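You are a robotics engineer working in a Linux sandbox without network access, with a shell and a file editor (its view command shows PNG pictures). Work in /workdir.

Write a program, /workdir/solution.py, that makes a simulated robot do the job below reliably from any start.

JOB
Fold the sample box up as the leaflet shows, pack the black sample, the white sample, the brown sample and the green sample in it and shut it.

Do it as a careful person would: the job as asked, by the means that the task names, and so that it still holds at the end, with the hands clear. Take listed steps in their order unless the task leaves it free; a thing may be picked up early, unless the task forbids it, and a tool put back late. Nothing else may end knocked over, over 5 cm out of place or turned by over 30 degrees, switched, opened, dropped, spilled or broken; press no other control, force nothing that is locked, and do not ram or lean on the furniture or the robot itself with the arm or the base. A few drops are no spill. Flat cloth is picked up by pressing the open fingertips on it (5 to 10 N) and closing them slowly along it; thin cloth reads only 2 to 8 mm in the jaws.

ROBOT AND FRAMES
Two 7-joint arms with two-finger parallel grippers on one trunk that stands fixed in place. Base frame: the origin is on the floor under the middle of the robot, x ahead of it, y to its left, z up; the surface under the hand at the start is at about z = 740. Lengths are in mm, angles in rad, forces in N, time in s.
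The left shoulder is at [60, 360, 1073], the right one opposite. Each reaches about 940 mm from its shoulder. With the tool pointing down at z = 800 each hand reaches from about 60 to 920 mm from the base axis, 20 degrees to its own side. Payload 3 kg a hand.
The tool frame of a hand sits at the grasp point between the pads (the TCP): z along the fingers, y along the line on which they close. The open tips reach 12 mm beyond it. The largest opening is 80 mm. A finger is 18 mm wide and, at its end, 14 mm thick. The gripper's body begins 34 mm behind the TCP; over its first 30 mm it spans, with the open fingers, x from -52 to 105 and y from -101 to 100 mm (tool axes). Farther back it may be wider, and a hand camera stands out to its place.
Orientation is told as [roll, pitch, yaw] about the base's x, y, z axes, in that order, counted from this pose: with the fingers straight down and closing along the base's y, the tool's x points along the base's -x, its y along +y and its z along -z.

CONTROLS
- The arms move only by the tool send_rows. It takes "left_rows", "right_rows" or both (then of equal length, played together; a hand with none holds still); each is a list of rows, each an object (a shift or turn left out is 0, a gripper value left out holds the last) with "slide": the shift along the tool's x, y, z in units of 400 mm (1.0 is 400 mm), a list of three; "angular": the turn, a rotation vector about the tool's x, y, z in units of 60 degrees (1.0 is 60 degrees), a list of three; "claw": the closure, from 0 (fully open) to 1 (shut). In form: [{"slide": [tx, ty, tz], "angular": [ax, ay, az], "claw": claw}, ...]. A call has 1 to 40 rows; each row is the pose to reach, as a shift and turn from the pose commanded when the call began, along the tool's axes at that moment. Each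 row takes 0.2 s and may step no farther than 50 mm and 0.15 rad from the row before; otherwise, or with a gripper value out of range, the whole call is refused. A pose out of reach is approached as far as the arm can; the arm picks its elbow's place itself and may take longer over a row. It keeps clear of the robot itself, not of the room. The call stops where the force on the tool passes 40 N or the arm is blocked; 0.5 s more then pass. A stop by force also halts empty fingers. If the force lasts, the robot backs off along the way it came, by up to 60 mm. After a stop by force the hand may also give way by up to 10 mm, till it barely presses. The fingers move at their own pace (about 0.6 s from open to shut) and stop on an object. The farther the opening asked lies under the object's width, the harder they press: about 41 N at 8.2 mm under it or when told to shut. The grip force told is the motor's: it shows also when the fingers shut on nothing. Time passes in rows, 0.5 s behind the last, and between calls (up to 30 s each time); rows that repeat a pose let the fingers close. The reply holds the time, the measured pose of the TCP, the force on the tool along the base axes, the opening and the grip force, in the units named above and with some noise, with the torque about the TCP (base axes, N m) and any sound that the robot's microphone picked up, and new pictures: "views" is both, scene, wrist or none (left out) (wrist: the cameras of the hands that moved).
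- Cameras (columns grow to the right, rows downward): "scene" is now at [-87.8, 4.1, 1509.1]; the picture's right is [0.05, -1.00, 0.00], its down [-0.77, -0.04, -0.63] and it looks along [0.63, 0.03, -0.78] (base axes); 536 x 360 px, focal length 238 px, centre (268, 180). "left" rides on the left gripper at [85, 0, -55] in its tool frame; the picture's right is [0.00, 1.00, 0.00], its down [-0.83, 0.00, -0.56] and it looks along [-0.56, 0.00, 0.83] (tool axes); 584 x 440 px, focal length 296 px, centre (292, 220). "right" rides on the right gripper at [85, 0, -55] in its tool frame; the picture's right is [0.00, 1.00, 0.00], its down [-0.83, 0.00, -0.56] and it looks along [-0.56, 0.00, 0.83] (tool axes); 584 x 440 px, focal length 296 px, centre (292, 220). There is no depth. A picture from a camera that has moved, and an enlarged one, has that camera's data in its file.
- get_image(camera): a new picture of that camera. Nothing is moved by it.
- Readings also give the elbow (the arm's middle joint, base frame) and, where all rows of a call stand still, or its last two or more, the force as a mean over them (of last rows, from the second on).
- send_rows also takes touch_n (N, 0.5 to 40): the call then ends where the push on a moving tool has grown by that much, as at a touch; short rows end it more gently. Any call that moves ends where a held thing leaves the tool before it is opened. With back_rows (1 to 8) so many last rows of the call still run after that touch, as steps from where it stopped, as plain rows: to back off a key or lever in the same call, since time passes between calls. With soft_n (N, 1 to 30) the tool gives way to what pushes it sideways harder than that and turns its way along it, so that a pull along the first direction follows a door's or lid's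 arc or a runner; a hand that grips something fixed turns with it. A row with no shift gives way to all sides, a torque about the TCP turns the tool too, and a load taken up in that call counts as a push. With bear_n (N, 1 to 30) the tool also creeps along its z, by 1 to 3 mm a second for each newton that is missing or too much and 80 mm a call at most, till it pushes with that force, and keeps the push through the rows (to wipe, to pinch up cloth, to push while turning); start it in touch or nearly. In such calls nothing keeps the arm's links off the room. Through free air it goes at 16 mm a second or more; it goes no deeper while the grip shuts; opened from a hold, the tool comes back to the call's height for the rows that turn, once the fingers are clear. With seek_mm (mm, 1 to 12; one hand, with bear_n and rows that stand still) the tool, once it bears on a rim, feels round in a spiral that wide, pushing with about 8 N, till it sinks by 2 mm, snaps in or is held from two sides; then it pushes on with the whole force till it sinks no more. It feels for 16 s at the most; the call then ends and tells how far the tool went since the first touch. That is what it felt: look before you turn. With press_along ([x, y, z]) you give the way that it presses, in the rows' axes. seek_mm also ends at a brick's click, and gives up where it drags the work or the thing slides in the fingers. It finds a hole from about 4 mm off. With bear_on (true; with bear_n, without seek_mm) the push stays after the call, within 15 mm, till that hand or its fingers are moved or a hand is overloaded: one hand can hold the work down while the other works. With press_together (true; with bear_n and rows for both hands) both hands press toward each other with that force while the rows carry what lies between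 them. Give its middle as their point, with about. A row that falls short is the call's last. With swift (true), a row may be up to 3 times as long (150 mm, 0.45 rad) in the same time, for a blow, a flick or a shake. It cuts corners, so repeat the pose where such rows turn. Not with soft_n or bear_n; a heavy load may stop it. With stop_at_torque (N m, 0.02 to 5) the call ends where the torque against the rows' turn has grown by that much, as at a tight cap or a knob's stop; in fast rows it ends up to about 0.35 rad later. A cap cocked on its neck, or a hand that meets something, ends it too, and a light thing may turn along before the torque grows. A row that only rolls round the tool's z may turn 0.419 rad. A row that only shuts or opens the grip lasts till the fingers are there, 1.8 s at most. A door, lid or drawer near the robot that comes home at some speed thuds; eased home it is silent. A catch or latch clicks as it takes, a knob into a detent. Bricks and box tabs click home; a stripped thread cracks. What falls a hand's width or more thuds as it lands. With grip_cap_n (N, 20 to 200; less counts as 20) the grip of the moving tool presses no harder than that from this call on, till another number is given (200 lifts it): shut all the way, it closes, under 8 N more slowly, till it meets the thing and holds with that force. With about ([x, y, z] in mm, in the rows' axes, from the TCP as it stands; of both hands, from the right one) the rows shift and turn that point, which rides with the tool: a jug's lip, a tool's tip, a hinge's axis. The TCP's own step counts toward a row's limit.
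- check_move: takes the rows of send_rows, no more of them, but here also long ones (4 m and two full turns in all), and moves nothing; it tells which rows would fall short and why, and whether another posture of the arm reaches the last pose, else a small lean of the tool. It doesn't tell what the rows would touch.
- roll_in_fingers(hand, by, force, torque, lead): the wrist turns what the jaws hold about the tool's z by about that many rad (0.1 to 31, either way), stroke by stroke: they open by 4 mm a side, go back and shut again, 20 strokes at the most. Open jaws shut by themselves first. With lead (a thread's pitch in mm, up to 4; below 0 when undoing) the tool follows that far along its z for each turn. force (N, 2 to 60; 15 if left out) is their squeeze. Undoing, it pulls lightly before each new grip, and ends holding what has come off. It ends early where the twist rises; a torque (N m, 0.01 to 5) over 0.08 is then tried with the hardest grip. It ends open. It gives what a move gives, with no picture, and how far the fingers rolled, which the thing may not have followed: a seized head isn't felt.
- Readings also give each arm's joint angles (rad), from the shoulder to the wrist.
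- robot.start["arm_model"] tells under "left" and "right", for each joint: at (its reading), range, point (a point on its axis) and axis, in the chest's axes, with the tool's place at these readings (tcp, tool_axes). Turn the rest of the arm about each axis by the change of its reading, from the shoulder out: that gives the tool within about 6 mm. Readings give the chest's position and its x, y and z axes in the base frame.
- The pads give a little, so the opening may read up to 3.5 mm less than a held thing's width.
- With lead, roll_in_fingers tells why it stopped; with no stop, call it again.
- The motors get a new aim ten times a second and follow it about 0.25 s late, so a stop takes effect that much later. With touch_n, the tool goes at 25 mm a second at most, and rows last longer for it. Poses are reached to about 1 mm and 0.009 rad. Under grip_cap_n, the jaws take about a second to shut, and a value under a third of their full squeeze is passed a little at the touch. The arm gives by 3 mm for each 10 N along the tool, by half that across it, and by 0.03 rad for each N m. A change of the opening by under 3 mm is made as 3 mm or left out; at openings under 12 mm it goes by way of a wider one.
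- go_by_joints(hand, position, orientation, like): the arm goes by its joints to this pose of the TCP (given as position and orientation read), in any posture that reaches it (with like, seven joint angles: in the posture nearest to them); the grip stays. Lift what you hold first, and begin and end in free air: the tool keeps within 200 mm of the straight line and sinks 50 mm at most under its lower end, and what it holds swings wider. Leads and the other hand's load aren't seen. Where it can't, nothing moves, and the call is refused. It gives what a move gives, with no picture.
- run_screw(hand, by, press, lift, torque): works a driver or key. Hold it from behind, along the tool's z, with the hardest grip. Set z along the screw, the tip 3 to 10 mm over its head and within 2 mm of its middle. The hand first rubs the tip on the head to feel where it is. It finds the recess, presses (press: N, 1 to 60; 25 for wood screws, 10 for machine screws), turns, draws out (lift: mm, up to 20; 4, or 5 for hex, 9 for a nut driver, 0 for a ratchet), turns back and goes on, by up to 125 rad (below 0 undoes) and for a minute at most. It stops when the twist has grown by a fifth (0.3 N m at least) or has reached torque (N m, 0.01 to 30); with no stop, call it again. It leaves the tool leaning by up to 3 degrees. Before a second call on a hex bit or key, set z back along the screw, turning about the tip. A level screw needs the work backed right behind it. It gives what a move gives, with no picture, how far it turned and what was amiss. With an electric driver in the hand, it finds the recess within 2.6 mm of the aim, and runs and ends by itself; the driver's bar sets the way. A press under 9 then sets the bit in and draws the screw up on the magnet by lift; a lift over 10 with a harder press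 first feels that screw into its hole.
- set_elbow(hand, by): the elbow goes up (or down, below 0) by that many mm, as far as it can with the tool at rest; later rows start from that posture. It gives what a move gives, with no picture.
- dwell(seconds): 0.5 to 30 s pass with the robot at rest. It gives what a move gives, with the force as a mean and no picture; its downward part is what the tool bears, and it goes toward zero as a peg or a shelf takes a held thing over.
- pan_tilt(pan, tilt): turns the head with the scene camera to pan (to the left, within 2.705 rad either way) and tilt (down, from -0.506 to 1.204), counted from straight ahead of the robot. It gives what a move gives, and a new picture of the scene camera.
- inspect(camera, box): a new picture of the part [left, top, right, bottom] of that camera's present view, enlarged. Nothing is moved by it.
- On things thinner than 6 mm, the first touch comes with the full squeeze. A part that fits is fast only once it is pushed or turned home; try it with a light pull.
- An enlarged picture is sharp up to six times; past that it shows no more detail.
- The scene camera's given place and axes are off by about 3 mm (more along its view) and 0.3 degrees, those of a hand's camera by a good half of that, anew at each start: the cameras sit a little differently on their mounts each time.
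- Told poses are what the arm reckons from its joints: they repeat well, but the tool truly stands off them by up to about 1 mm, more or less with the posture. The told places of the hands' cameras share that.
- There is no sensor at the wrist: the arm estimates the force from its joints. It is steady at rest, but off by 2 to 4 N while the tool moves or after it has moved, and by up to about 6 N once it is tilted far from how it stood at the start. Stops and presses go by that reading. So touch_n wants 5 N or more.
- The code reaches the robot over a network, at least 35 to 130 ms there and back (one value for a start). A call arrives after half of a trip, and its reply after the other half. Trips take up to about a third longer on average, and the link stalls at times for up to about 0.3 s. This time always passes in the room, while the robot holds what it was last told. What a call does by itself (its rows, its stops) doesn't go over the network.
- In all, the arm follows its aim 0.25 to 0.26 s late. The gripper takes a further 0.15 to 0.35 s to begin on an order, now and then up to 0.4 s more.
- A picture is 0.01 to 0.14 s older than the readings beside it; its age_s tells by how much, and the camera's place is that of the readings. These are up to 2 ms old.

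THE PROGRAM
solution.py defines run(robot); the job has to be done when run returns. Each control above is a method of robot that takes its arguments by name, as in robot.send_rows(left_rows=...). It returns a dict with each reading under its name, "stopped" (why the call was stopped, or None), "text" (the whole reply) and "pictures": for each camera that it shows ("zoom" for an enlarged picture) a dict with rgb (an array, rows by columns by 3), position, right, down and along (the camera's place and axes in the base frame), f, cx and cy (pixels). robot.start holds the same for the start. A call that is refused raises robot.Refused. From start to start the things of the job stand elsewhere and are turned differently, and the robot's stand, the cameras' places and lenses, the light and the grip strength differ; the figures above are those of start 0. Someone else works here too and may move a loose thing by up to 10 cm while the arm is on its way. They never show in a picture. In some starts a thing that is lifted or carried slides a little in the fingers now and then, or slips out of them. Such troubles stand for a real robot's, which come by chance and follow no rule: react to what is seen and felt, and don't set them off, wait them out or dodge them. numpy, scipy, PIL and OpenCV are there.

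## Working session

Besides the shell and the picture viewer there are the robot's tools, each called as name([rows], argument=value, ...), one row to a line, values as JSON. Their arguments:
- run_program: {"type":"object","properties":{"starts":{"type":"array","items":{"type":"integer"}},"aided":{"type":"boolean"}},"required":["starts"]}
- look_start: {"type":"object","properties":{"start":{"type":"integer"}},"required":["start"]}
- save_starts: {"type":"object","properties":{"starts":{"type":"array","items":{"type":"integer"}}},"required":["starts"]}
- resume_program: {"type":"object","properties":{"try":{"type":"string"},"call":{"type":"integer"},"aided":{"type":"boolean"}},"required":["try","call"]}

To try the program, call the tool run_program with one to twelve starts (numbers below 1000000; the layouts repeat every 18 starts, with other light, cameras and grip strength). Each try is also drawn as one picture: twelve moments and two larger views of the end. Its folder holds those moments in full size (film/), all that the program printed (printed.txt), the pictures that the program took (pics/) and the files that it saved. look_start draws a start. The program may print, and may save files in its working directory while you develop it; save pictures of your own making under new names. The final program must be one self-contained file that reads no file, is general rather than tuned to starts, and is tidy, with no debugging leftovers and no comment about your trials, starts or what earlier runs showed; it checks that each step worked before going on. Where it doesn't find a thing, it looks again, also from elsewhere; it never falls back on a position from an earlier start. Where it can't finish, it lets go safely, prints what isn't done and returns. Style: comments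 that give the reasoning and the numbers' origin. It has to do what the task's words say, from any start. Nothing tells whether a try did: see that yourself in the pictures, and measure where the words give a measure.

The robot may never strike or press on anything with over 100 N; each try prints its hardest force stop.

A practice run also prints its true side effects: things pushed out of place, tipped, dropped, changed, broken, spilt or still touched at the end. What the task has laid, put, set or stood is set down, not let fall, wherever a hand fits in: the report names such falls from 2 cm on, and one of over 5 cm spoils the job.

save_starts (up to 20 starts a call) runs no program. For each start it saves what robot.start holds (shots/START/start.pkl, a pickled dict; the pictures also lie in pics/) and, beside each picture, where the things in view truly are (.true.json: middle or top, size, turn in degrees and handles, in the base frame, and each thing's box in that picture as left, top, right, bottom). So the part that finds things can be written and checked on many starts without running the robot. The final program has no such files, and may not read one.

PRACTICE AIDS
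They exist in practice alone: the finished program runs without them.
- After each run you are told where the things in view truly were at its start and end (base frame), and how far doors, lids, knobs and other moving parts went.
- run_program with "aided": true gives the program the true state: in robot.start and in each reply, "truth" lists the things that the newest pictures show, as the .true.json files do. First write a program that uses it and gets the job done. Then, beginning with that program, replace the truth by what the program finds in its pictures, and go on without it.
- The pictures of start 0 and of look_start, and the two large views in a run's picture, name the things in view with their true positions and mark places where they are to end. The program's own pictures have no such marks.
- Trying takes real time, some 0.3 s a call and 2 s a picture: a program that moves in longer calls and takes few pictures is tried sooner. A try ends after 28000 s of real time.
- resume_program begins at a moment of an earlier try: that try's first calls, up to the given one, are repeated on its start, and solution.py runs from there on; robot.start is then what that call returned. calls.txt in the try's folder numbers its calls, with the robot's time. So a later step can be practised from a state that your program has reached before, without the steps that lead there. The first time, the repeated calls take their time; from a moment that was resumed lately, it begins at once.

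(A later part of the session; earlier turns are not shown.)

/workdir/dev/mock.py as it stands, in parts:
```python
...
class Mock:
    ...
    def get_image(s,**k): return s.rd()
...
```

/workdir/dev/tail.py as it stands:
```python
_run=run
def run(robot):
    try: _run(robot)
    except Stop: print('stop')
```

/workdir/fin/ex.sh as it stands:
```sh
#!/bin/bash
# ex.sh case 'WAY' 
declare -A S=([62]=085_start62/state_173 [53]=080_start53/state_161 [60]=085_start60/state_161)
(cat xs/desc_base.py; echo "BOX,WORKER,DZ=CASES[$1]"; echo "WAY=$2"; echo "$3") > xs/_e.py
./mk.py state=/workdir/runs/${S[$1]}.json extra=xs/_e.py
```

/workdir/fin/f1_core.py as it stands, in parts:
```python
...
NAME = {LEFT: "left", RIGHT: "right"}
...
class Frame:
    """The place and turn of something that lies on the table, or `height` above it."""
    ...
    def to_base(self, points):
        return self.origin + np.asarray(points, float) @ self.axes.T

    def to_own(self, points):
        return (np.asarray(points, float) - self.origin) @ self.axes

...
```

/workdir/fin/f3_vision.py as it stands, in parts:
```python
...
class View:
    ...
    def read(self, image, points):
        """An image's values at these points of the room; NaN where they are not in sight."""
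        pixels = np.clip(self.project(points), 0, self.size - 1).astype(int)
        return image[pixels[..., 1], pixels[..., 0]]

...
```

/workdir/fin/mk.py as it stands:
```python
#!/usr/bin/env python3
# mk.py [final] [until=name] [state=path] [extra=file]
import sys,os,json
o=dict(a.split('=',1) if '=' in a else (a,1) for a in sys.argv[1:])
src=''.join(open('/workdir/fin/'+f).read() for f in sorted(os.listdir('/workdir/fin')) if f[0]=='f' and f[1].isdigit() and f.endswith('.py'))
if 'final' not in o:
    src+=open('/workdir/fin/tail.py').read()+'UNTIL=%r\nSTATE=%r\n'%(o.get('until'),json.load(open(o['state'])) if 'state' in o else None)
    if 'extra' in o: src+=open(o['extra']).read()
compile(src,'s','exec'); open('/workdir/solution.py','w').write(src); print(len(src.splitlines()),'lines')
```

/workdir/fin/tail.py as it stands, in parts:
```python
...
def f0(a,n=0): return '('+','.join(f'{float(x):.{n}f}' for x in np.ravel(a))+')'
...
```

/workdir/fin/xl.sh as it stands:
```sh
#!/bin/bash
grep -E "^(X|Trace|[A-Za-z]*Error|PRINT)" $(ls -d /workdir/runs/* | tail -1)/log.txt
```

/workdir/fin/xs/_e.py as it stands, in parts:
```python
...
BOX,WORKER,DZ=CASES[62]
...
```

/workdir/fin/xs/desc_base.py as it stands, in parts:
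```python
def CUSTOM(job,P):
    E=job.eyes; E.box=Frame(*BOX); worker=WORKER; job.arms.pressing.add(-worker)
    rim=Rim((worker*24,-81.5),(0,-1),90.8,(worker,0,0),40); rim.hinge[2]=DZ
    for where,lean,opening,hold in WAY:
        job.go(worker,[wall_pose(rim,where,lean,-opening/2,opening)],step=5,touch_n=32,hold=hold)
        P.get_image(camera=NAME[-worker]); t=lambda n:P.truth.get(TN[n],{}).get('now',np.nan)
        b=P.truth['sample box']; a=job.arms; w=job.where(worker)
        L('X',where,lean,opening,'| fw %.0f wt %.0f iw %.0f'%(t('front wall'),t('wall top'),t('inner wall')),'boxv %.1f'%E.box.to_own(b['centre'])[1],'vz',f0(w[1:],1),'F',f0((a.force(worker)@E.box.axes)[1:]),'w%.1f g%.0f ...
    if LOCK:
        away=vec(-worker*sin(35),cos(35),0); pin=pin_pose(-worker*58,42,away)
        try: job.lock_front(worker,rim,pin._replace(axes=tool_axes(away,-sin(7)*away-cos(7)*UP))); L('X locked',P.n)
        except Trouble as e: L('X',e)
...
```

```bash
cd /workdir/fin; ./ex.sh 62 "[((8,41),35,32,0),((2.5,41),35,32,0),((2.7,40),22,32,0),((2.5,37.8),12,32,0),((2.5,33.7),5,32,0),((2.5,29),0,32,0),((2.3,25),0,35,1)]+TAILW[2:]" "LOCK=True" && echo built; cat tail.py | head -120
```

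```text
2140 lines
built


# ======================================================= development harness
import pickle, base64, time, traceback, json
LOG=open('log.txt','w',buffering=1)
JL=open('joints.txt','w',buffering=1)
def f0(a,n=0): return '('+','.join(f'{float(x):.{n}f}' for x in np.ravel(a))+')'
def L(*a): print(*a,file=LOG)
class Proxy:
    def __init__(s,r,n0=0):
        s.r=r; s.start=r.start; s.Refused=r.Refused; s.n=n0; s.truth={}; s.job=None; s.t=0; s.np=0; s.samples=[]; s.head=None
    def __getattr__(s,name):
        def call(**k):
            try: rep=getattr(s.r,name)(**k)
            except s.r.Refused as e:
                L('  REFUSED',name,str(e)[:300]); raise
            if name=='check_move': s.n+=1; return rep
            s.n+=1; s.t=rep.get('t',s.t)
            s.np+=len(rep.get('pictures') or {})
            T=rep.get('truth'); T=T.get('things') if isinstance(T,dict) else T
            if T and name in('inspect','get_image','pan_tilt'):
                for t in T:
                    if t['name']!='sample': s.truth[t['name']]=t
                s.samples=[t for t in T if t['name']=='sample']
            if name in('send_rows','dwell','go_by_joints','set_elbow'):
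                JL.write('%d %s %s\n'%(s.n,f0(rep['left_joint angles'],3),f0(rep['right_joint angles'],3)))
                o={a:b for a,b in k.items() if not a.endswith('_rows') and a not in('like','position','orientation')}
                hs=[h for h in('left','right') if h+'_rows' in k or name!='send_rows']; ph=[NAME[q] for q in (s.job.arms.pressing if s.job else ()) if NAME[q] not in hs]
                B=s.job.eyes.box if s.job else None
                d=' '.join('%s%s F%s w%.1f'%(h[0].upper(),f0(B.to_own(rep[h+'_position']+s.job.arms.offset[LEFT if h=='left' else RIGHT]) if B else rep[h+'_position'],1),f0(np.array(rep[h+'_ft_force'])@B.axes if B else rep[h+'_ft_force']),rep[h+'_gripper_width']) for h in hs)
                d+=''.join(' pin%.0f'%rep[h+'_ft_force'][2] for h in ph)
                n=len(k.get('left_rows') or k.get('right_rows') or [])
                extra=[l for l in rep['text'].splitlines() if l.startswith('heard') or 'reach' in l or 'short' in l]
                L('  #%d %.0f'%(s.n,s.t),name[:5],n or '',o or '',d,('STOP '+rep['stopped'][:110]) if rep['stopped'] else '',' '.join(extra)[:200])
            return rep
        return call
TN={n:'sample box '+n.replace('wing','lid wing').replace('flap','lid flap') for n in PANELS}
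def short(n): return ''.join(w[0] for w in n.split()) if ' ' in n else n
def instrument(job,P):
    E=job.eyes; look=E.look; g=globals(); fit=g['fit_box']; last={}
    def fit2(*a,**k):
        r=fit(*a,**k); last.setdefault('s',[]).append(r[2]); return r
    g['fit_box']=fit2
    def cmp():
        t=P.truth.get('sample box'); s=''
        if t: s='err '+f0(np.r_[E.box.place[:2]-t['centre'][:2],wrap(E.box.yaw-t['yaw'])],1)
        A=[]
        for n in PANELS:
            tr=P.truth.get(TN[n],{}).get('now')
            a=E.angles[n] if E.angles[n] is not None else np.nan
            if not abs(a)<=3 or (tr and abs(tr)>3): A.append('%s %.0f'%(short(n),a)+('/%.0f'%tr if tr is not None else ''))
        return f0(E.box.place,1)+' '+s+' '+', '.join(A)
    def look2(*a,**k):
        last['s']=[]; t=time.process_time()
        try: return look(*a,**k)
        finally: L(' LOOK #%d p%d'%(P.n,P.np),'share',f0(last['s'][1::2],2),cmp(),'cpu %.1f'%(time.process_time()-t))
    E.look=look2
    la=E.look_around
    def la2(c):
        t=time.process_time(); la(c); A=E.around; lf=P.truth.get('box leaflet')
        d=[min((np.hypot(*(v.place[:2]-q['centre'][:2])) for q in getattr(P,'samples',[])),default=-1) for v in A.samples.values()]
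        L(' AROUND p%d leaflet'%P.np,f0(A.leaflet.place),f0(np.r_[lf['centre'][:2],lf['yaw']]) if lf else '','board',f0(A.board.place),'edge',f0(A.edge.place),'samples',' '.join(k[:2]+f0(v.place) for k,v in A.samples.items()),f0(d),'cpu %.1f'%(time.process_time()-t))
    E.look_around=la2
    fs=g['find_sample']; si=E.sample_in; sc=[]
    def fs2(*a):
        r=fs(*a); sc.append(r); return r
    g['find_sample']=fs2
    def si2(view,colour,near,reach,heights):
        sc.clear(); r=si(view,colour,near,reach,heights)
        if view.camera!='scene' or reach>30 or not r or sc[0][1]<0.62:
            def er(f):
                if not P.samples: return ''
                q=min(P.samples,key=lambda q:np.hypot(*(f.place[:2]-q['centre'][:2]))); e=f.to_own(q['centre'])
                return 'err'+f0([e[0],e[1],wrap(f.yaw-q['yaw'],0,180)],1)+' z%.0f'%(q['centre'][2]-TABLE-10)
            L(' SAMPLE #%d p%d'%(P.n,P.np),colour,view.camera,'reach %.0f'%reach,' '.join('h%.0f %.2f %s %s'%(f.origin[2]-TABLE,s,f0(f.place),er(f)) for f,s in sc))
        return r
    E.sample_in=si2
    cal=job.calibrate
    def cal2():
        last['s']=[]; r=cal(); L(' CALIB',r,f0(last['s'][-1:],2),cmp(),{k:f0(v,2) for k,v in E.errors.items()}); return r
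    job.calibrate=cal2
    mr=job.make_room
    def mr2():
        save(job,P); st=mr(); L('STEP #%d t=%.0f'%(P.n,P.t),st.name,[NAME[h] for h in st.hands],'room %.0f'%job.room_at(st,E.box),'elbows',f0(job.arms.reading(LEFT,'elbow')),f0(job.arms.reading(RIGHT,'elbow')))
        if st.name==UNTIL: raise SystemExit
        return st
    job.make_room=mr2
    so=E.around.strike_off
    def so2(st,b): L('STRIKE #%d'%P.n,st.name,[NAME[h] for h in st.hands],f0(b.place)); so(st,b)
    E.around.strike_off=so2
    dr=job.drag
    def dr2(hand,grip,way):
        L('DRAG #%d'%P.n,NAME[hand],f0(grip.point),f0(way[0]),'->',f0(way[-1])); dr(hand,grip,way)
    job.drag=dr2
    lp=E.lid_print; pat={}
    def lp2(v,lid):
        r=lp(v,lid); c=v.camera
        if c not in pat or (lid==92 and pat[c]['last']==61): pat[c]=dict(v=r,s={})
        else:
            pat[c]['s'][lid]=np.vdot(pat[c]['v'],r)
            if lid==61: L('LID',c,{k:round(float(x),2) for k,x in sorted(pat[c]['s'].items(),key=lambda q:-q[1])[:4]},'seen %.2f'%(pat[c]['v']!=0).mean())
        pat[c]['last']=lid
        return r
    E.lid_print=lp2
    pr=print
    def print2(*a,**k):
        if 'file' not in k: pr('PRINT #%d'%P.n,*a,file=LOG)
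        pr(*a,**k)
    g['print']=print2
def fr(f): return None if f is None else (*f.place,f.origin[2]-TABLE)
def save(job,P):
    E=job.eyes; A=E.around
    d=dict(box=fr(E.box),angles=E.angles,errors={k:list(v) for k,v in E.errors.items()},wood={k:list(v) for k,v in E.wood.items()},edge=fr(A.edge),leaflet=fr(A.leaflet),board=fr(A.board),samples={k:fr(v) for k,v in A.samples.items()},finished=sorted(job.finished),elbows={k:list(v) for k,v in job.elbows.items()},head=P.head,n=P.n)
    json.dump(d,open('state_%d.json'%P.n,'w'),default=float)
def restore(job,d):
    E=job.eyes; A=E.around
    E.box=Frame(*d['box']); E.angles=d['angles']; E.wood={k:np.array(v) for k,v in d['wood'].items()} if isinstance(d['wood'],dict) else dict.fromkeys(('scene','right'),np.array(d['wood'])); job.finished=set(d['finished'])
    for k,v in d['errors'].items(): E.errors[k][:len(v)]=v
    job.arms.offset={s:vec(*E.errors[NAME[s]][6:],0) for s in SIDES}; job.arms.aim={s:job.arms.pose(s) for s in SIDES}
    A.edge,A.leaflet,A.board=(Frame(*d[k]) for k in('edge','leaflet','board')); A.samples={k:Frame(*v) for k,v in d['samples'].items()}
```

resume_program(try="085_start62", call=197, aided=true)

```text
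start 62: the program ran to its end; ended at 463 s after 92 calls; force stops 0; side effects: none; picture: runs/087_start62/film.png
truly, at the start (base frame, mm): sample box middle [525.0, 168.0, 741.0], turned -84.0 degrees; sample middle [606.0, -26.0, 762.0], turned 102.0 degrees; sample box inside top [527.0, 168.0, 743.0], turned -84.0 degrees; sample middle [529.0, -39.0, 762.0], turned 95.0 degrees; sample middle [452.0, -51.0, 762.0], turned 97.0 degrees; sample middle [374.0, -63.0, 762.0], turned 104.0 degrees; sample box left back ear middle [614.0, 301.0, 741.0], turned to 0.0 degrees (shut 90.0, open 0.0); sample box left lid wing middle [716.0, 302.0, 741.0], turned to 0.0 degrees (shut 90.0, open 0.0); sample box back wall middle [628.0, 179.0, 741.0], turned to -0.0 degrees (shut 90.0, open 0.0); sample box lid middle [725.0, 189.0, 741.0], turned to 0.0 degrees (shut 90.0, open 0.0); sample box left side middle [512.0, 290.0, 741.0], turned to 0.0 degrees (shut 90.0, open 0.0); sample box lid flap middle [818.0, 199.0, 741.0], turned to 0.0 degrees (shut 90.0, open 0.0); sample box right back ear middle [640.0, 57.0, 741.0], turned to 0.0 degrees (shut 90.0, open 0.0); sample box right lid wing middle [740.0, 77.0, 741.0], turned to 0.0 degrees (shut 90.0, open 0.0); sample box left front ear middle [407.0, 279.0, 741.0], turned to -0.0 degrees (shut 90.0, open 0.0); sample box front wall middle [422.0, 157.0, 741.0], turned to -0.0 degrees (shut 90.0, open 0.0)
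truly, at the end (base frame, mm): sample box middle [586.0, 217.0, 742.0], turned -114.0 degrees; sample middle [606.0, -26.0, 762.0], turned 102.0 degrees; sample box inside top [587.0, 216.0, 743.0], turned -114.0 degrees; sample middle [529.0, -39.0, 762.0], turned 95.0 degrees; sample middle [452.0, -51.0, 762.0], turned 97.0 degrees; sample middle [374.0, -63.0, 762.0], turned 104.0 degrees; sample box right back ear middle [627.0, 112.0, 765.0], turned to 85.7 degrees (shut 90.0, open 0.0); sample box inner wall middle [504.0, 253.0, 790.0], turned to 71.8 degrees (shut 90.0, open 0.0); sample box right side middle [544.0, 122.0, 763.0], turned to 84.1 degrees (shut 90.0, open 0.0); sample box back wall middle [680.0, 175.0, 742.0], turned to -0.0 degrees (shut 90.0, open 0.0); sample box wall top middle [487.0, 261.0, 779.0], turned to 34.0 degrees (shut 90.0, open 0.0); sample box front wall middle [499.0, 255.0, 759.0], turned to 51.8 degrees (shut 90.0, open 0.0); sample box left front ear middle [544.0, 319.0, 765.0], turned to 88.2 degrees (shut 90.0, open 0.0); sample box right front ear middle [483.0, 179.0, 766.0], turned to 88.5 degrees (shut 90.0, open 0.0); sample box left side middle [628.0, 311.0, 763.0], turned to 85.6 degrees (shut 90.0, open 0.0); sample box left back ear middle [692.0, 257.0, 765.0], turned to 83.9 degrees (shut 90.0, open 0.0)
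truly, parts that move: sample box left back ear turns from 90 (shut) to 0 (open) degrees: 0 at the start, 0 to 84.1 on the way, 83.9 at the end; sample box left lid wing turns from 90 (shut) to 0 (open) degrees: 0 at the start, 0 to 0 on the way, 0 at the end; sample box back wall turns from 90 (shut) to 0 (open) degrees: -0 at the start, -1 to 3.1 on the way, -0 at the end; sample box lid turns from 90 (shut) to 0 (open) degrees: 0 at the start, 0 to 0 on the way, 0 at the end; sample box left side turns from 90 (shut) to 0 (open) degrees: 0 at the start, 0 to 88.2 on the way, 85.6 at the end; sample box lid flap turns from 90 (shut) to 0 (open) degrees: 0 at the start, 0 to 0 on the way, 0 at the end; sample box right back ear turns from 90 (shut) to 0 (open) degrees: 0 at the start, 0 to 85.9 on the way, 85.7 at the end; sample box right lid wing turns from 90 (shut) to 0 (open) degrees: 0 at the start, 0 to 0 on the way, 0 at the end
```

```bash
cd /workdir/fin; ./xl.sh
```

```text
X (8, 41) 35 32 | fw 89 wt 52 iw 8 boxv -1.8 vz (-83.8,60.3) F (-2,5) w32.2 g1
X (2.5, 41) 35 32 | fw 92 wt 53 iw 8 boxv -1.8 vz (-78.7,59.8) F (-5,3) w32.0 g0
X (2.7, 40) 22 32 | fw 92 wt 61 iw 14 boxv -1.8 vz (-75.3,58.6) F (-8,8) w31.8 g0
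X (2.5, 37.8) 12 32 | fw 92 wt 57 iw 34 boxv -1.8 vz (-71.6,56.7) F (-7,16) w31.8 g0
X (2.5, 33.7) 5 32 | fw 92 wt 51 iw 48 boxv -1.8 vz (-69.3,55.4) F (-10,25) w31.8 g0
X (2.5, 29) 0 32 | fw 91 wt 40 iw 72 boxv -1.8 vz (-68.2,52.3) F (-11,33) w32.5 g2
X (2.3, 25) 0 35 | fw 85 wt 21 iw 94 boxv -1.8 vz (-67.9,36.5) F (-5,4) w41.8 g28
X (2.2, 21.5) 0 38 | fw 88 wt 19 iw 94 boxv -1.8 vz (-65.5,35.4) F (-6,10) w41.2 g24
X (2.2, 16.8) 0 33 | fw 86 wt 14 iw 112 boxv -1.8 vz (-68.8,29.1) F (-7,6) w36.8 g25
X (2.2, 13.5) 0 29 | fw 88 wt 15 iw 118 boxv -1.8 vz (-69.3,24.2) F (-1,-1) w33.5 g25
X (2.2, 12.2) 0 25 | fw 90 wt 13 iw 129 boxv -2.2 vz (-71.1,20.9) F (1,-2) w28.8 g30
X the tabs did not click
```

```bash
cd /workdir; ls runs/087_start62/pics | tail -30; cat dev/mont.py | head -30; python3 - <<'E'
import json,glob
for f in sorted(glob.glob('/workdir/runs/087_start62/pics/*.json'))[-3:]:
    print(f, open(f).read()[:300])
E
```

```text
235_right.json
235_right.png
236_scene.json
236_scene.png
238_right.json
238_right.png
240_right.json
240_right.png
242_right.json
242_right.png
244_right.json
244_right.png
246_right.json
246_right.png
248_right.json
248_right.png
250_right.json
250_right.png
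252_right.json
252_right.png
254_right.json
254_right.png
256_right.json
256_right.png
258_right.json
258_right.png
import sys,cv2,numpy as np,glob,os
# usage: mont.py rundir cols scale idx...
d=sys.argv[1]; cols=int(sys.argv[2]); sc=float(sys.argv[3])
if not os.path.isdir(d): d=sorted(glob.glob('/workdir/runs/%s*'%d))[-1] if d!='last' else sorted(glob.glob('/workdir/runs/*'))[-1]
fs=sorted(f for f in glob.glob(d+'/pics/*.png') if not os.path.basename(f).startswith('000'))
if len(sys.argv)>4:
    sel=[]
    for a in sys.argv[4:]:
        if ':' in a:
            i,j=a.split(':'); sel+=fs[int(i or 0):int(j) if j else None]
        else: sel.append(fs[int(a)])
    fs=sel
I=[]
for f in fs:
    im=cv2.imread(f); c=np.zeros((440,584,3),np.uint8); c[:im.shape[0],:im.shape[1]]=im[:440,:584]
    cv2.putText(c,os.path.basename(f)[:-4],(5,18),0,0.6,(0,255,255),2); I.append(c)
if all(cv2.imread(f).shape[0]==360 for f in fs): I=[c[:360,:536] for c in I]
while len(I)%cols: I.append(np.zeros_like(I[0]))
g=np.vstack([np.hstack(I[i:i+cols]) for i in range(0,len(I),cols)])
cv2.imwrite('/workdir/pics/a.png',cv2.resize(g,None,fx=sc,fy=sc,interpolation=cv2.INTER_AREA if sc<1 else cv2.INTER_CUBIC))
print(d,len(fs))
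/workdir/runs/087_start62/pics/254_right.json {"position": [653.0, 68.7, 810.1], "right": [-0.8516, -0.5241, -0.0131], "down": [-0.4393, 0.6998, 0.5634], "along": [-0.286, 0.4856, -0.8261], "f": 296.3, "cx": 292.0, "cy": 220.0, "age_s": 0.053}
/workdir/runs/087_start62/pics/256_right.json {"position": [653.0, 68.8, 810.1], "right": [-0.8515, -0.5242, -0.0128], "down": [-0.4393, 0.6997, 0.5636], "along": [-0.2863, 0.4855, -0.826], "f": 296.3, "cx": 292.0, "cy": 220.0, "age_s": 0.036}
/workdir/runs/087_start62/pics/258_right.json {"position": [653.0, 69.0, 810.1], "right": [-0.8513, -0.5246, -0.0126], "down": [-0.4395, 0.6995, 0.5637], "along": [-0.2868, 0.4854, -0.8259], "f": 296.3, "cx": 292.0, "cy": 220.0, "age_s": 0.022}
```

```bash
cd /workdir; python3 dev/mont.py last 3 1 -11:-2
```

```text
/workdir/runs/087_start62 9
```

View /workdir/pics/a.png

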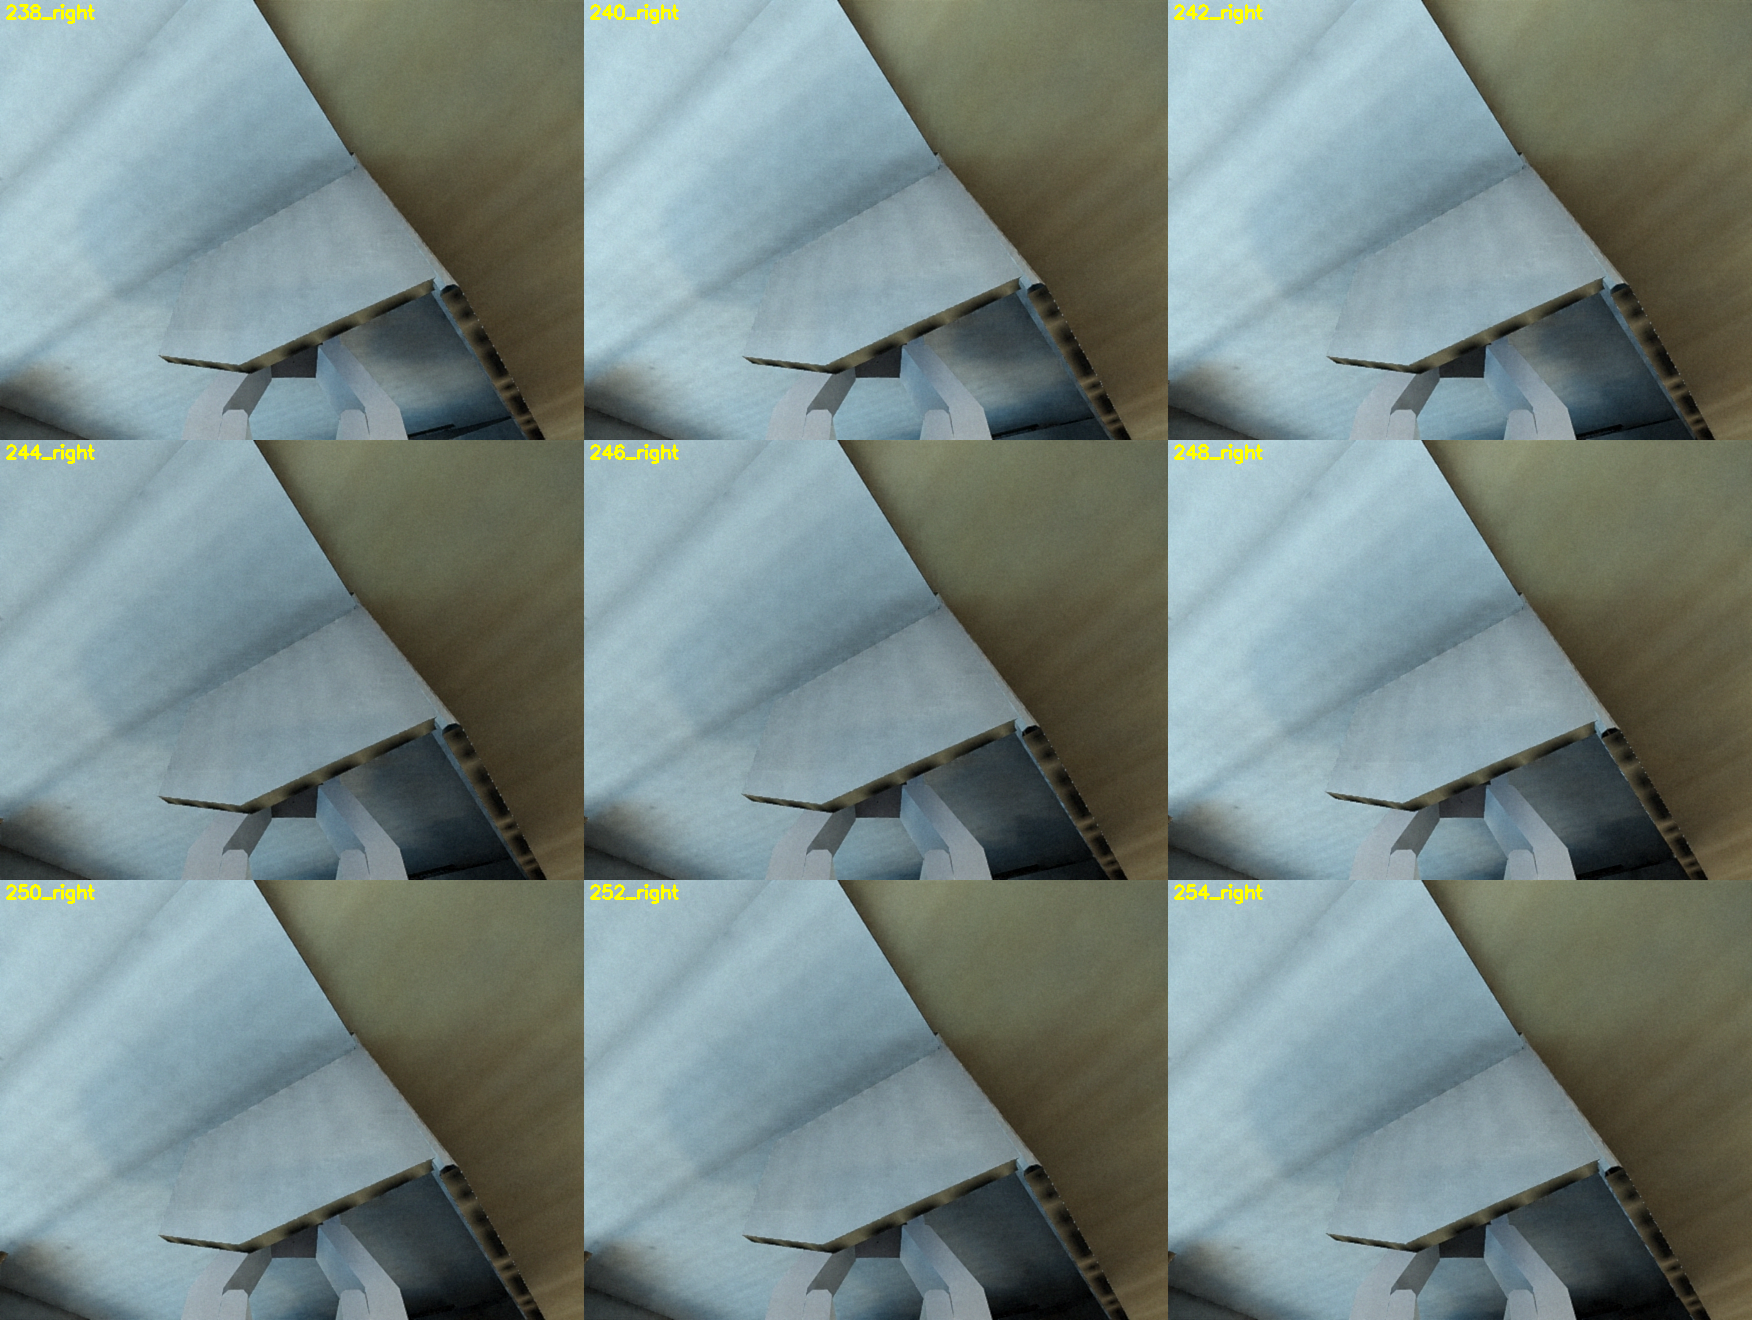

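```bash
cd /workdir/fin; python3 - <<'E'
s=open('xs/desc_base.py').read()
s=s.replace("P.get_image(camera=NAME[-worker]);","P.get_image(camera=NAME[worker]);")
s=s.replace("'boxv %.1f'","'s %.0f %.0f e %.0f %.0f'%tuple(map(t,('left side','right side','left front ear','right front ear'))),'boxv %.1f'")
s=s.replace("'boxv %.1f'%E.box.to_own(b['centre'])[1]","'box'+f0(E.box.to_own(b['centre']),1)")
open('xs/desc_base.py','w').write(s)
E
./ex.sh 62 "[((8,41),35,32,0),((2.5,41),35,32,0),((2.7,40),22,32,0),((2.5,37.8),12,32,0),((2.5,33.7),5,32,0),((2.5,29),0,32,0)]" "LOCK=False" && echo built
```

```text
2140 lines
built
```

resume_program(try="085_start62", call=197, aided=true)

```text
start 62: the program ran to its end; ended at 383 s after 13 calls; force stops 0; side effects: sample box is still touched; sample box front is still touched; sample box inner is still touched; picture: runs/088_start62/film.png
truly, at the start (base frame, mm): sample box middle [525.0, 168.0, 741.0], turned -84.0 degrees; sample middle [606.0, -26.0, 762.0], turned 102.0 degrees; sample box inside top [527.0, 168.0, 743.0], turned -84.0 degrees; sample middle [529.0, -39.0, 762.0], turned 95.0 degrees; sample middle [452.0, -51.0, 762.0], turned 97.0 degrees; sample middle [374.0, -63.0, 762.0], turned 104.0 degrees; sample box left back ear middle [614.0, 301.0, 741.0], turned to 0.0 degrees (shut 90.0, open 0.0); sample box left lid wing middle [716.0, 302.0, 741.0], turned to 0.0 degrees (shut 90.0, open 0.0); sample box back wall middle [628.0, 179.0, 741.0], turned to -0.0 degrees (shut 90.0, open 0.0); sample box lid middle [725.0, 189.0, 741.0], turned to 0.0 degrees (shut 90.0, open 0.0); sample box left side middle [512.0, 290.0, 741.0], turned to 0.0 degrees (shut 90.0, open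 0.0); sample box lid flap middle [818.0, 199.0, 741.0], turned to 0.0 degrees (shut 90.0, open 0.0); sample box right back ear middle [640.0, 57.0, 741.0], turned to 0.0 degrees (shut 90.0, open 0.0); sample box right lid wing middle [740.0, 77.0, 741.0], turned to 0.0 degrees (shut 90.0, open 0.0); sample box left front ear middle [407.0, 279.0, 741.0], turned to -0.0 degrees (shut 90.0, open 0.0); sample box front wall middle [422.0, 157.0, 741.0], turned to -0.0 degrees (shut 90.0, open 0.0)
truly, at the end (base frame, mm): sample box middle [592.0, 212.0, 741.0], turned -113.0 degrees; sample middle [606.0, -26.0, 762.0], turned 102.0 degrees; sample box inside top [594.0, 212.0, 743.0], turned -113.0 degrees; sample middle [529.0, -39.0, 762.0], turned 95.0 degrees; sample middle [452.0, -51.0, 762.0], turned 97.0 degrees; sample middle [374.0, -63.0, 762.0], turned 104.0 degrees; sample box wall top middle [520.0, 243.0, 787.0], turned to 39.4 degrees (shut 90.0, open 0.0); sample box inner wall middle [540.0, 235.0, 781.0], turned to 72.1 degrees (shut 90.0, open 0.0); sample box front wall middle [518.0, 245.0, 763.0], turned to 91.2 degrees (shut 90.0, open 0.0); sample box right back ear middle [634.0, 108.0, 765.0], turned to 85.9 degrees (shut 90.0, open 0.0); sample box left front ear middle [555.0, 313.0, 766.0], turned to 98.3 degrees (shut 90.0, open 0.0); sample box right side middle [551.0, 118.0, 763.0], turned to 85.2 degrees (shut 90.0, open 0.0); sample box back wall middle [687.0, 172.0, 741.0], turned to 0.0 degrees (shut 90.0, open 0.0); sample box right front ear middle [495.0, 171.0, 765.0], turned to 102.2 degrees (shut 90.0, open 0.0); sample box left side middle [633.0, 308.0, 763.0], turned to 83.7 degrees (shut 90.0, open 0.0); sample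 box lid middle [777.0, 133.0, 741.0], turned to -0.0 degrees (shut 90.0, open 0.0)
truly, parts that move: sample box left back ear turns from 90 (shut) to 0 (open) degrees: 0 at the start, 0 to 84.1 on the way, 84.1 at the end; sample box left lid wing turns from 90 (shut) to 0 (open) degrees: 0 at the start, 0 to 0 on the way, 0 at the end; sample box back wall turns from 90 (shut) to 0 (open) degrees: -0 at the start, -0 to -0 on the way, 0 at the end; sample box lid turns from 90 (shut) to 0 (open) degrees: 0 at the start, 0 to 0 on the way, -0 at the end; sample box left side turns from 90 (shut) to 0 (open) degrees: 0 at the start, 0 to 83.7 on the way, 83.7 at the end; sample box lid flap turns from 90 (shut) to 0 (open) degrees: 0 at the start, 0 to 0 on the way, 0 at the end; sample box right back ear turns from 90 (shut) to 0 (open) degrees: 0 at the start, 0 to 85.9 on the way, 85.9 at the end; sample box right lid wing turns from 90 (shut) to 0 (open) degrees: 0 at the start, 0 to 0 on the way, 0 at the end
```

```bash
cd /workdir/fin; ./xl.sh; cd ..; python3 dev/mont.py last 3 1 -6:
```

```text
X (8, 41) 35 32 | fw 89 wt 52 iw 8 s 81 84 e 96 92 box(0.7,-1.8,1.0) vz (-83.8,60.3) F (-2,5) w32.2 g1
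X (2.5, 41) 35 32 | fw 92 wt 53 iw 8 s 81 84 e 103 110 box(0.7,-1.8,1.0) vz (-78.8,59.8) F (-5,3) w32.0 g0
X (2.7, 40) 22 32 | fw 92 wt 61 iw 14 s 82 84 e 104 108 box(0.7,-1.8,1.0) vz (-75.2,58.7) F (-8,8) w31.8 g0
X (2.5, 37.8) 12 32 | fw 92 wt 57 iw 34 s 83 84 e 103 107 box(0.7,-1.8,1.0) vz (-71.4,56.8) F (-7,16) w31.8 g0
X (2.5, 33.7) 5 32 | fw 92 wt 51 iw 48 s 84 84 e 101 106 box(0.7,-1.8,1.0) vz (-69.2,55.7) F (-10,25) w31.8 g0
X (2.5, 29) 0 32 | fw 91 wt 40 iw 71 s 84 85 e 98 102 box(0.7,-1.8,1.0) vz (-68.1,52.3) F (-11,34) w32.5 g2
/workdir/runs/088_start62 6
```

View /workdir/pics/a.png

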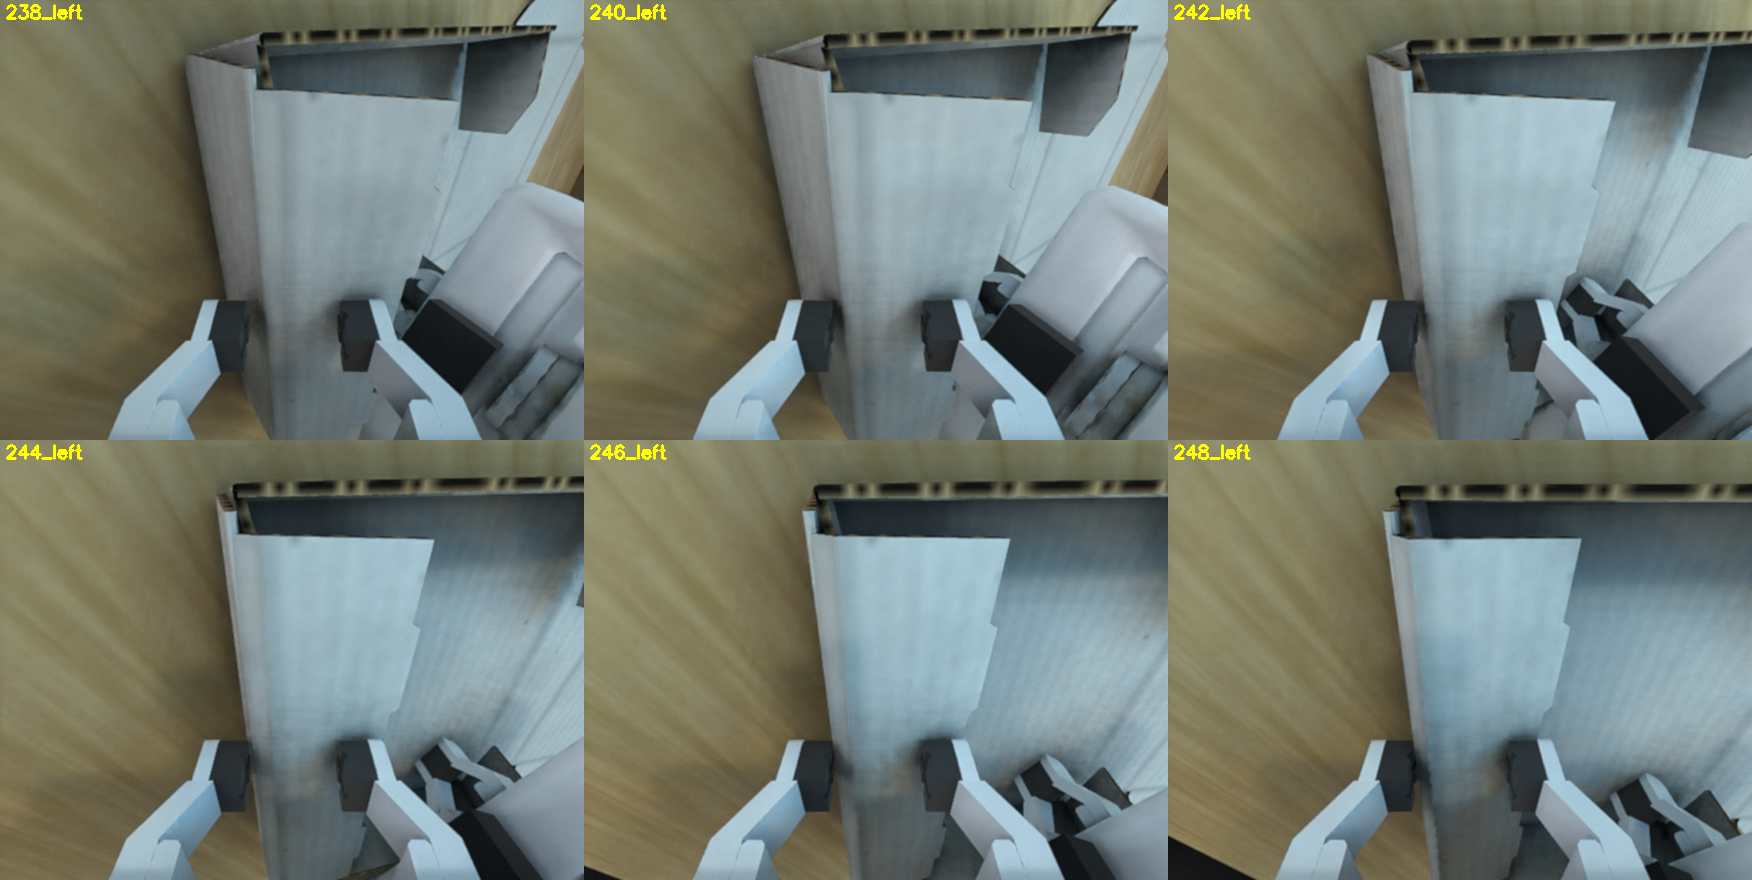

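```bash
cd /workdir/fin; python3 - <<'E'
s=open('xs/desc_base.py').read()
s=s.replace("E.box=Frame(*BOX);","E.box=Frame(*BOX); E.box=Frame(*E.box.to_base((0,-SHIFT,0))[:2],E.box.yaw);")
s=s.replace("LOCK=False\n","LOCK=False; SHIFT=0\n")
open('xs/desc_base.py','w').write(s)
E
./ex.sh 62 "[((11,40.5),35,32,0),((7.5,37),35,32,0),((6,32),35,32,0),((5,26),35,32,0),((4,21),30,32,1)]+TAILW" "LOCK=True" && echo built
```

```text
2140 lines
built
```

resume_program(try="085_start62", call=197, aided=true)

```text
start 62: the program ran to its end; ended at 416 s after 46 calls; force stops 0; side effects: none; picture: runs/089_start62/film.png
truly, at the start (base frame, mm): sample box middle [525.0, 168.0, 741.0], turned -84.0 degrees; sample middle [606.0, -26.0, 762.0], turned 102.0 degrees; sample box inside top [527.0, 168.0, 743.0], turned -84.0 degrees; sample middle [529.0, -39.0, 762.0], turned 95.0 degrees; sample middle [452.0, -51.0, 762.0], turned 97.0 degrees; sample middle [374.0, -63.0, 762.0], turned 104.0 degrees; sample box left back ear middle [614.0, 301.0, 741.0], turned to 0.0 degrees (shut 90.0, open 0.0); sample box left lid wing middle [716.0, 302.0, 741.0], turned to 0.0 degrees (shut 90.0, open 0.0); sample box back wall middle [628.0, 179.0, 741.0], turned to -0.0 degrees (shut 90.0, open 0.0); sample box lid middle [725.0, 189.0, 741.0], turned to 0.0 degrees (shut 90.0, open 0.0); sample box left side middle [512.0, 290.0, 741.0], turned to 0.0 degrees (shut 90.0, open 0.0); sample box lid flap middle [818.0, 199.0, 741.0], turned to 0.0 degrees (shut 90.0, open 0.0); sample box right back ear middle [640.0, 57.0, 741.0], turned to 0.0 degrees (shut 90.0, open 0.0); sample box right lid wing middle [740.0, 77.0, 741.0], turned to 0.0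 degrees (shut 90.0, open 0.0); sample box left front ear middle [407.0, 279.0, 741.0], turned to -0.0 degrees (shut 90.0, open 0.0); sample box front wall middle [422.0, 157.0, 741.0], turned to -0.0 degrees (shut 90.0, open 0.0)
truly, at the end (base frame, mm): sample box middle [595.0, 213.0, 742.0], turned -113.0 degrees; sample middle [606.0, -26.0, 762.0], turned 102.0 degrees; sample box inside top [596.0, 212.0, 743.0], turned -113.0 degrees; sample middle [529.0, -39.0, 762.0], turned 95.0 degrees; sample middle [452.0, -51.0, 762.0], turned 97.0 degrees; sample middle [374.0, -63.0, 762.0], turned 104.0 degrees; sample box right back ear middle [638.0, 110.0, 764.0], turned to 85.7 degrees (shut 90.0, open 0.0); sample box right side middle [555.0, 119.0, 763.0], turned to 88.7 degrees (shut 90.0, open 0.0); sample box wall top middle [523.0, 244.0, 785.0], turned to 78.4 degrees (shut 90.0, open 0.0); sample box inner wall middle [526.0, 242.0, 765.0], turned to 100.4 degrees (shut 90.0, open 0.0); sample box back wall middle [690.0, 172.0, 742.0], turned to -0.1 degrees (shut 90.0, open 0.0); sample box front wall middle [520.0, 245.0, 763.0], turned to 89.4 degrees (shut 90.0, open 0.0); sample box left front ear middle [552.0, 313.0, 764.0], turned to 89.5 degrees (shut 90.0, open 0.0); sample box left side middle [635.0, 307.0, 763.0], turned to 88.7 degrees (shut 90.0, open 0.0); sample box left back ear middle [700.0, 253.0, 764.0], turned to 83.9 degrees (shut 90.0, open 0.0); sample box lid middle [780.0, 134.0, 741.0], turned to 0.1 degrees (shut 90.0, open 0.0)
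truly, parts that move: sample box left back ear turns from 90 (shut) to 0 (open) degrees: 0 at the start, 0 to 84.1 on the way, 83.9 at the end; sample box left lid wing turns from 90 (shut) to 0 (open) degrees: 0 at the start, 0 to 0 on the way, 0 at the end; sample box back wall turns from 90 (shut) to 0 (open) degrees: -0 at the start, -0.9 to 0.3 on the way, -0.1 at the end; sample box lid turns from 90 (shut) to 0 (open) degrees: 0 at the start, 0 to 0.1 on the way, 0.1 at the end; sample box left side turns from 90 (shut) to 0 (open) degrees: 0 at the start, 0 to 90.7 on the way, 88.7 at the end; sample box lid flap turns from 90 (shut) to 0 (open) degrees: 0 at the start, 0 to 0 on the way, 0 at the end; sample box right back ear turns from 90 (shut) to 0 (open) degrees: 0 at the start, 0 to 85.9 on the way, 85.7 at the end; sample box right lid wing turns from 90 (shut) to 0 (open) degrees: 0 at the start, 0 to 0 on the way, 0 at the end
```

```bash
cd /workdir/fin; ./xl.sh
```

```text
X (11, 40.5) 35 32 | fw 86 wt 54 iw 9 s 81 84 e 92 90 box(0.7,-1.8,1.0) vz (-86.4,60.5) F (-2,6) w32.5 g1
X (7.5, 37) 35 32 | fw 89 wt 59 iw 10 s 81 84 e 96 93 box(0.7,-1.8,1.0) vz (-82.6,57.3) F (-0,7) w32.5 g2
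X (6, 32) 35 32 | fw 89 wt 69 iw 10 s 84 85 e 97 96 box(0.7,-1.8,1.0) vz (-80.3,52.5) F (1,7) w32.8 g2
X (5, 26) 35 32 | fw 88 wt 86 iw 10 s 88 88 e 96 95 box(-0.3,-2.2,1.0) vz (-80.1,45.9) F (1,7) w32.8 g3
X (4, 21) 30 32 | fw 91 wt 98 iw 11 s 91 91 e 94 94 box(-0.3,-2.2,1.0) vz (-77.4,40.4) F (-2,7) w32.5 g1
X (2.2, 19.5) 20 32 | fw 91 wt 98 iw 22 s 91 91 e 93 94 box(-0.3,-2.2,1.0) vz (-73.6,37.5) F (-5,7) w32.2 g4
X (2.2, 19.5) 10 35 | fw 90 wt 97 iw 30 s 91 91 e 93 93 box(0.3,-0.9,1.0) vz (-68.5,34.6) F (-3,10) w35.5 g0
X (2.2, 21.5) 0 38 | fw 90 wt 97 iw 32 s 91 91 e 92 92 box(0.3,-0.9,1.0) vz (-64.9,33.2) F (0,2) w38.0 g1
X (2.2, 16.8) 0 33 | fw 91 wt 98 iw 41 s 91 91 e 91 91 box(0.3,-0.9,1.0) vz (-67.2,29.2) F (1,3) w33.0 g2
X (2.2, 13.5) 0 29 | fw 91 wt 98 iw 49 s 91 91 e 90 90 box(0.3,-0.9,1.0) vz (-69.6,26.2) F (-2,5) w28.0 g5
X (2.2, 12.2) 0 25 | fw 90 wt 98 iw 56 s 91 91 e 90 90 box(0.3,-0.9,1.0) vz (-71.7,24.8) F (-3,2) w24.2 g4
X locked 219
```

```bash
cd /workdir/fin; ./ex.sh 62 "[((13,40.5),35,32,0),((9.5,37),35,32,0),((7.5,32),35,32,0),((6,26),35,32,0),((4.5,21),30,32,1)]+TAILW" "LOCK=True; SHIFT=4.5" && echo built
```

```text
2140 lines
built
```

resume_program(try="085_start62", call=197, aided=true)

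```text
start 62: the program ran to its end; ended at 404 s after 37 calls; force stops 0; side effects: none; picture: runs/090_start62/film.png
truly, at the start (base frame, mm): sample box middle [525.0, 168.0, 741.0], turned -84.0 degrees; sample middle [606.0, -26.0, 762.0], turned 102.0 degrees; sample box inside top [527.0, 168.0, 743.0], turned -84.0 degrees; sample middle [529.0, -39.0, 762.0], turned 95.0 degrees; sample middle [452.0, -51.0, 762.0], turned 97.0 degrees; sample middle [374.0, -63.0, 762.0], turned 104.0 degrees; sample box left back ear middle [614.0, 301.0, 741.0], turned to 0.0 degrees (shut 90.0, open 0.0); sample box left lid wing middle [716.0, 302.0, 741.0], turned to 0.0 degrees (shut 90.0, open 0.0); sample box back wall middle [628.0, 179.0, 741.0], turned to -0.0 degrees (shut 90.0, open 0.0); sample box lid middle [725.0, 189.0, 741.0], turned to 0.0 degrees (shut 90.0, open 0.0); sample box left side middle [512.0, 290.0, 741.0], turned to 0.0 degrees (shut 90.0, open 0.0); sample box lid flap middle [818.0, 199.0, 741.0], turned to 0.0 degrees (shut 90.0, open 0.0); sample box right back ear middle [640.0, 57.0, 741.0], turned to 0.0 degrees (shut 90.0, open 0.0); sample box right lid wing middle [740.0, 77.0, 741.0], turned to 0.0 degrees (shut 90.0, open 0.0); sample box left front ear middle [407.0, 279.0, 741.0], turned to -0.0 degrees (shut 90.0, open 0.0); sample box front wall middle [422.0, 157.0, 741.0], turned to -0.0 degrees (shut 90.0, open 0.0)
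truly, at the end (base frame, mm): sample box middle [589.0, 213.0, 742.0], turned -113.0 degrees; sample middle [606.0, -26.0, 762.0], turned 102.0 degrees; sample box inside top [591.0, 213.0, 743.0], turned -113.0 degrees; sample middle [529.0, -39.0, 762.0], turned 95.0 degrees; sample middle [452.0, -51.0, 762.0], turned 97.0 degrees; sample middle [374.0, -63.0, 762.0], turned 104.0 degrees; sample box right back ear middle [632.0, 111.0, 763.0], turned to 85.8 degrees (shut 90.0, open 0.0); sample box right side middle [549.0, 120.0, 763.0], turned to 89.8 degrees (shut 90.0, open 0.0); sample box wall top middle [517.0, 244.0, 785.0], turned to 80.4 degrees (shut 90.0, open 0.0); sample box back wall middle [684.0, 172.0, 742.0], turned to -0.1 degrees (shut 90.0, open 0.0); sample box inner wall middle [521.0, 243.0, 765.0], turned to 98.5 degrees (shut 90.0, open 0.0); sample box front wall middle [514.0, 246.0, 763.0], turned to 89.4 degrees (shut 90.0, open 0.0); sample box left front ear middle [547.0, 313.0, 763.0], turned to 89.6 degrees (shut 90.0, open 0.0); sample box left side middle [629.0, 307.0, 763.0], turned to 89.9 degrees (shut 90.0, open 0.0); sample box left back ear middle [694.0, 252.0, 763.0], turned to 84.0 degrees (shut 90.0, open 0.0); sample box lid middle [774.0, 134.0, 741.0], turned to 0.1 degrees (shut 90.0, open 0.0)
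truly, parts that move: sample box left back ear turns from 90 (shut) to 0 (open) degrees: 0 at the start, 0 to 84.1 on the way, 84 at the end; sample box left lid wing turns from 90 (shut) to 0 (open) degrees: 0 at the start, 0 to 0 on the way, 0 at the end; sample box back wall turns from 90 (shut) to 0 (open) degrees: -0 at the start, -1.3 to 0.1 on the way, -0.1 at the end; sample box lid turns from 90 (shut) to 0 (open) degrees: 0 at the start, 0 to 0.1 on the way, 0.1 at the end; sample box left side turns from 90 (shut) to 0 (open) degrees: 0 at the start, 0 to 91.9 on the way, 89.9 at the end; sample box lid flap turns from 90 (shut) to 0 (open) degrees: 0 at the start, 0 to 0 on the way, 0 at the end; sample box right back ear turns from 90 (shut) to 0 (open) degrees: 0 at the start, 0 to 85.9 on the way, 85.8 at the end; sample box right lid wing turns from 90 (shut) to 0 (open) degrees: 0 at the start, 0 to 0 on the way, 0 at the end
```

```bash
cd /workdir/fin; ./xl.sh
```

```text
X (13, 40.5) 35 32 | fw 79 wt 58 iw 10 s 81 84 e 88 90 box(0.7,2.7,1.0) vz (-88.1,60.6) F (-1,8) w32.5 g2
X (9.5, 37) 35 32 | fw 80 wt 66 iw 10 s 81 84 e 89 90 box(0.7,2.7,1.0) vz (-85.0,57.1) F (-2,7) w32.5 g1
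X (7.5, 32) 35 32 | fw 80 wt 76 iw 10 s 84 84 e 92 91 box(0.7,2.7,1.0) vz (-82.5,52.5) F (-0,8) w32.5 g2
X (6, 26) 35 32 | fw 81 wt 89 iw 11 s 88 88 e 93 92 box(-0.3,2.3,1.0) vz (-80.9,46.7) F (0,7) w32.5 g2
X (4.5, 21) 30 32 | fw 84 wt 93 iw 16 s 91 91 e 95 94 box(-0.3,2.3,1.0) vz (-78.4,43.5) F (-2,15) w32.8 g3
X (2.2, 19.5) 20 32 | fw 85 wt 91 iw 27 s 92 92 e 95 95 box(-0.3,2.3,1.0) vz (-72.3,41.8) F (-1,16) w32.8 g3
X (2.2, 19.5) 10 35 | fw 87 wt 91 iw 39 s 91 92 e 89 90 box(-0.3,2.3,1.0) vz (-67.4,35.2) F (4,4) w36.0 g2
X (2.2, 21.5) 0 38 | fw 88 wt 97 iw 35 s 90 90 e 90 90 box(-0.3,2.3,1.0) vz (-63.8,33.1) F (2,2) w39.2 g1
X (2.2, 16.8) 0 33 | fw 88 wt 98 iw 45 s 90 90 e 90 90 box(-0.3,2.3,1.0) vz (-66.4,29.1) F (3,4) w31.5 g2
X (2.2, 13.5) 0 29 | fw 88 wt 98 iw 52 s 90 90 e 90 90 box(-0.3,2.3,1.0) vz (-68.6,26.5) F (3,4) w28.8 g2
X (2.2, 12.2) 0 25 | fw 88 wt 98 iw 59 s 90 90 e 90 90 box(-0.3,2.3,1.0) vz (-70.4,24.2) F (4,2) w25.2 g2
X locked 210
```

```bash
cd /workdir/fin; ./ex.sh 62 "[((12.5,40.5),35,32,0),((9,37),35,32,0),((7,32),35,32,0),((5,26),35,32,0),((3,21),30,32,1)]+TAILW" "LOCK=True; SHIFT=-1.5" && echo built
```

```text
2140 lines
built
```

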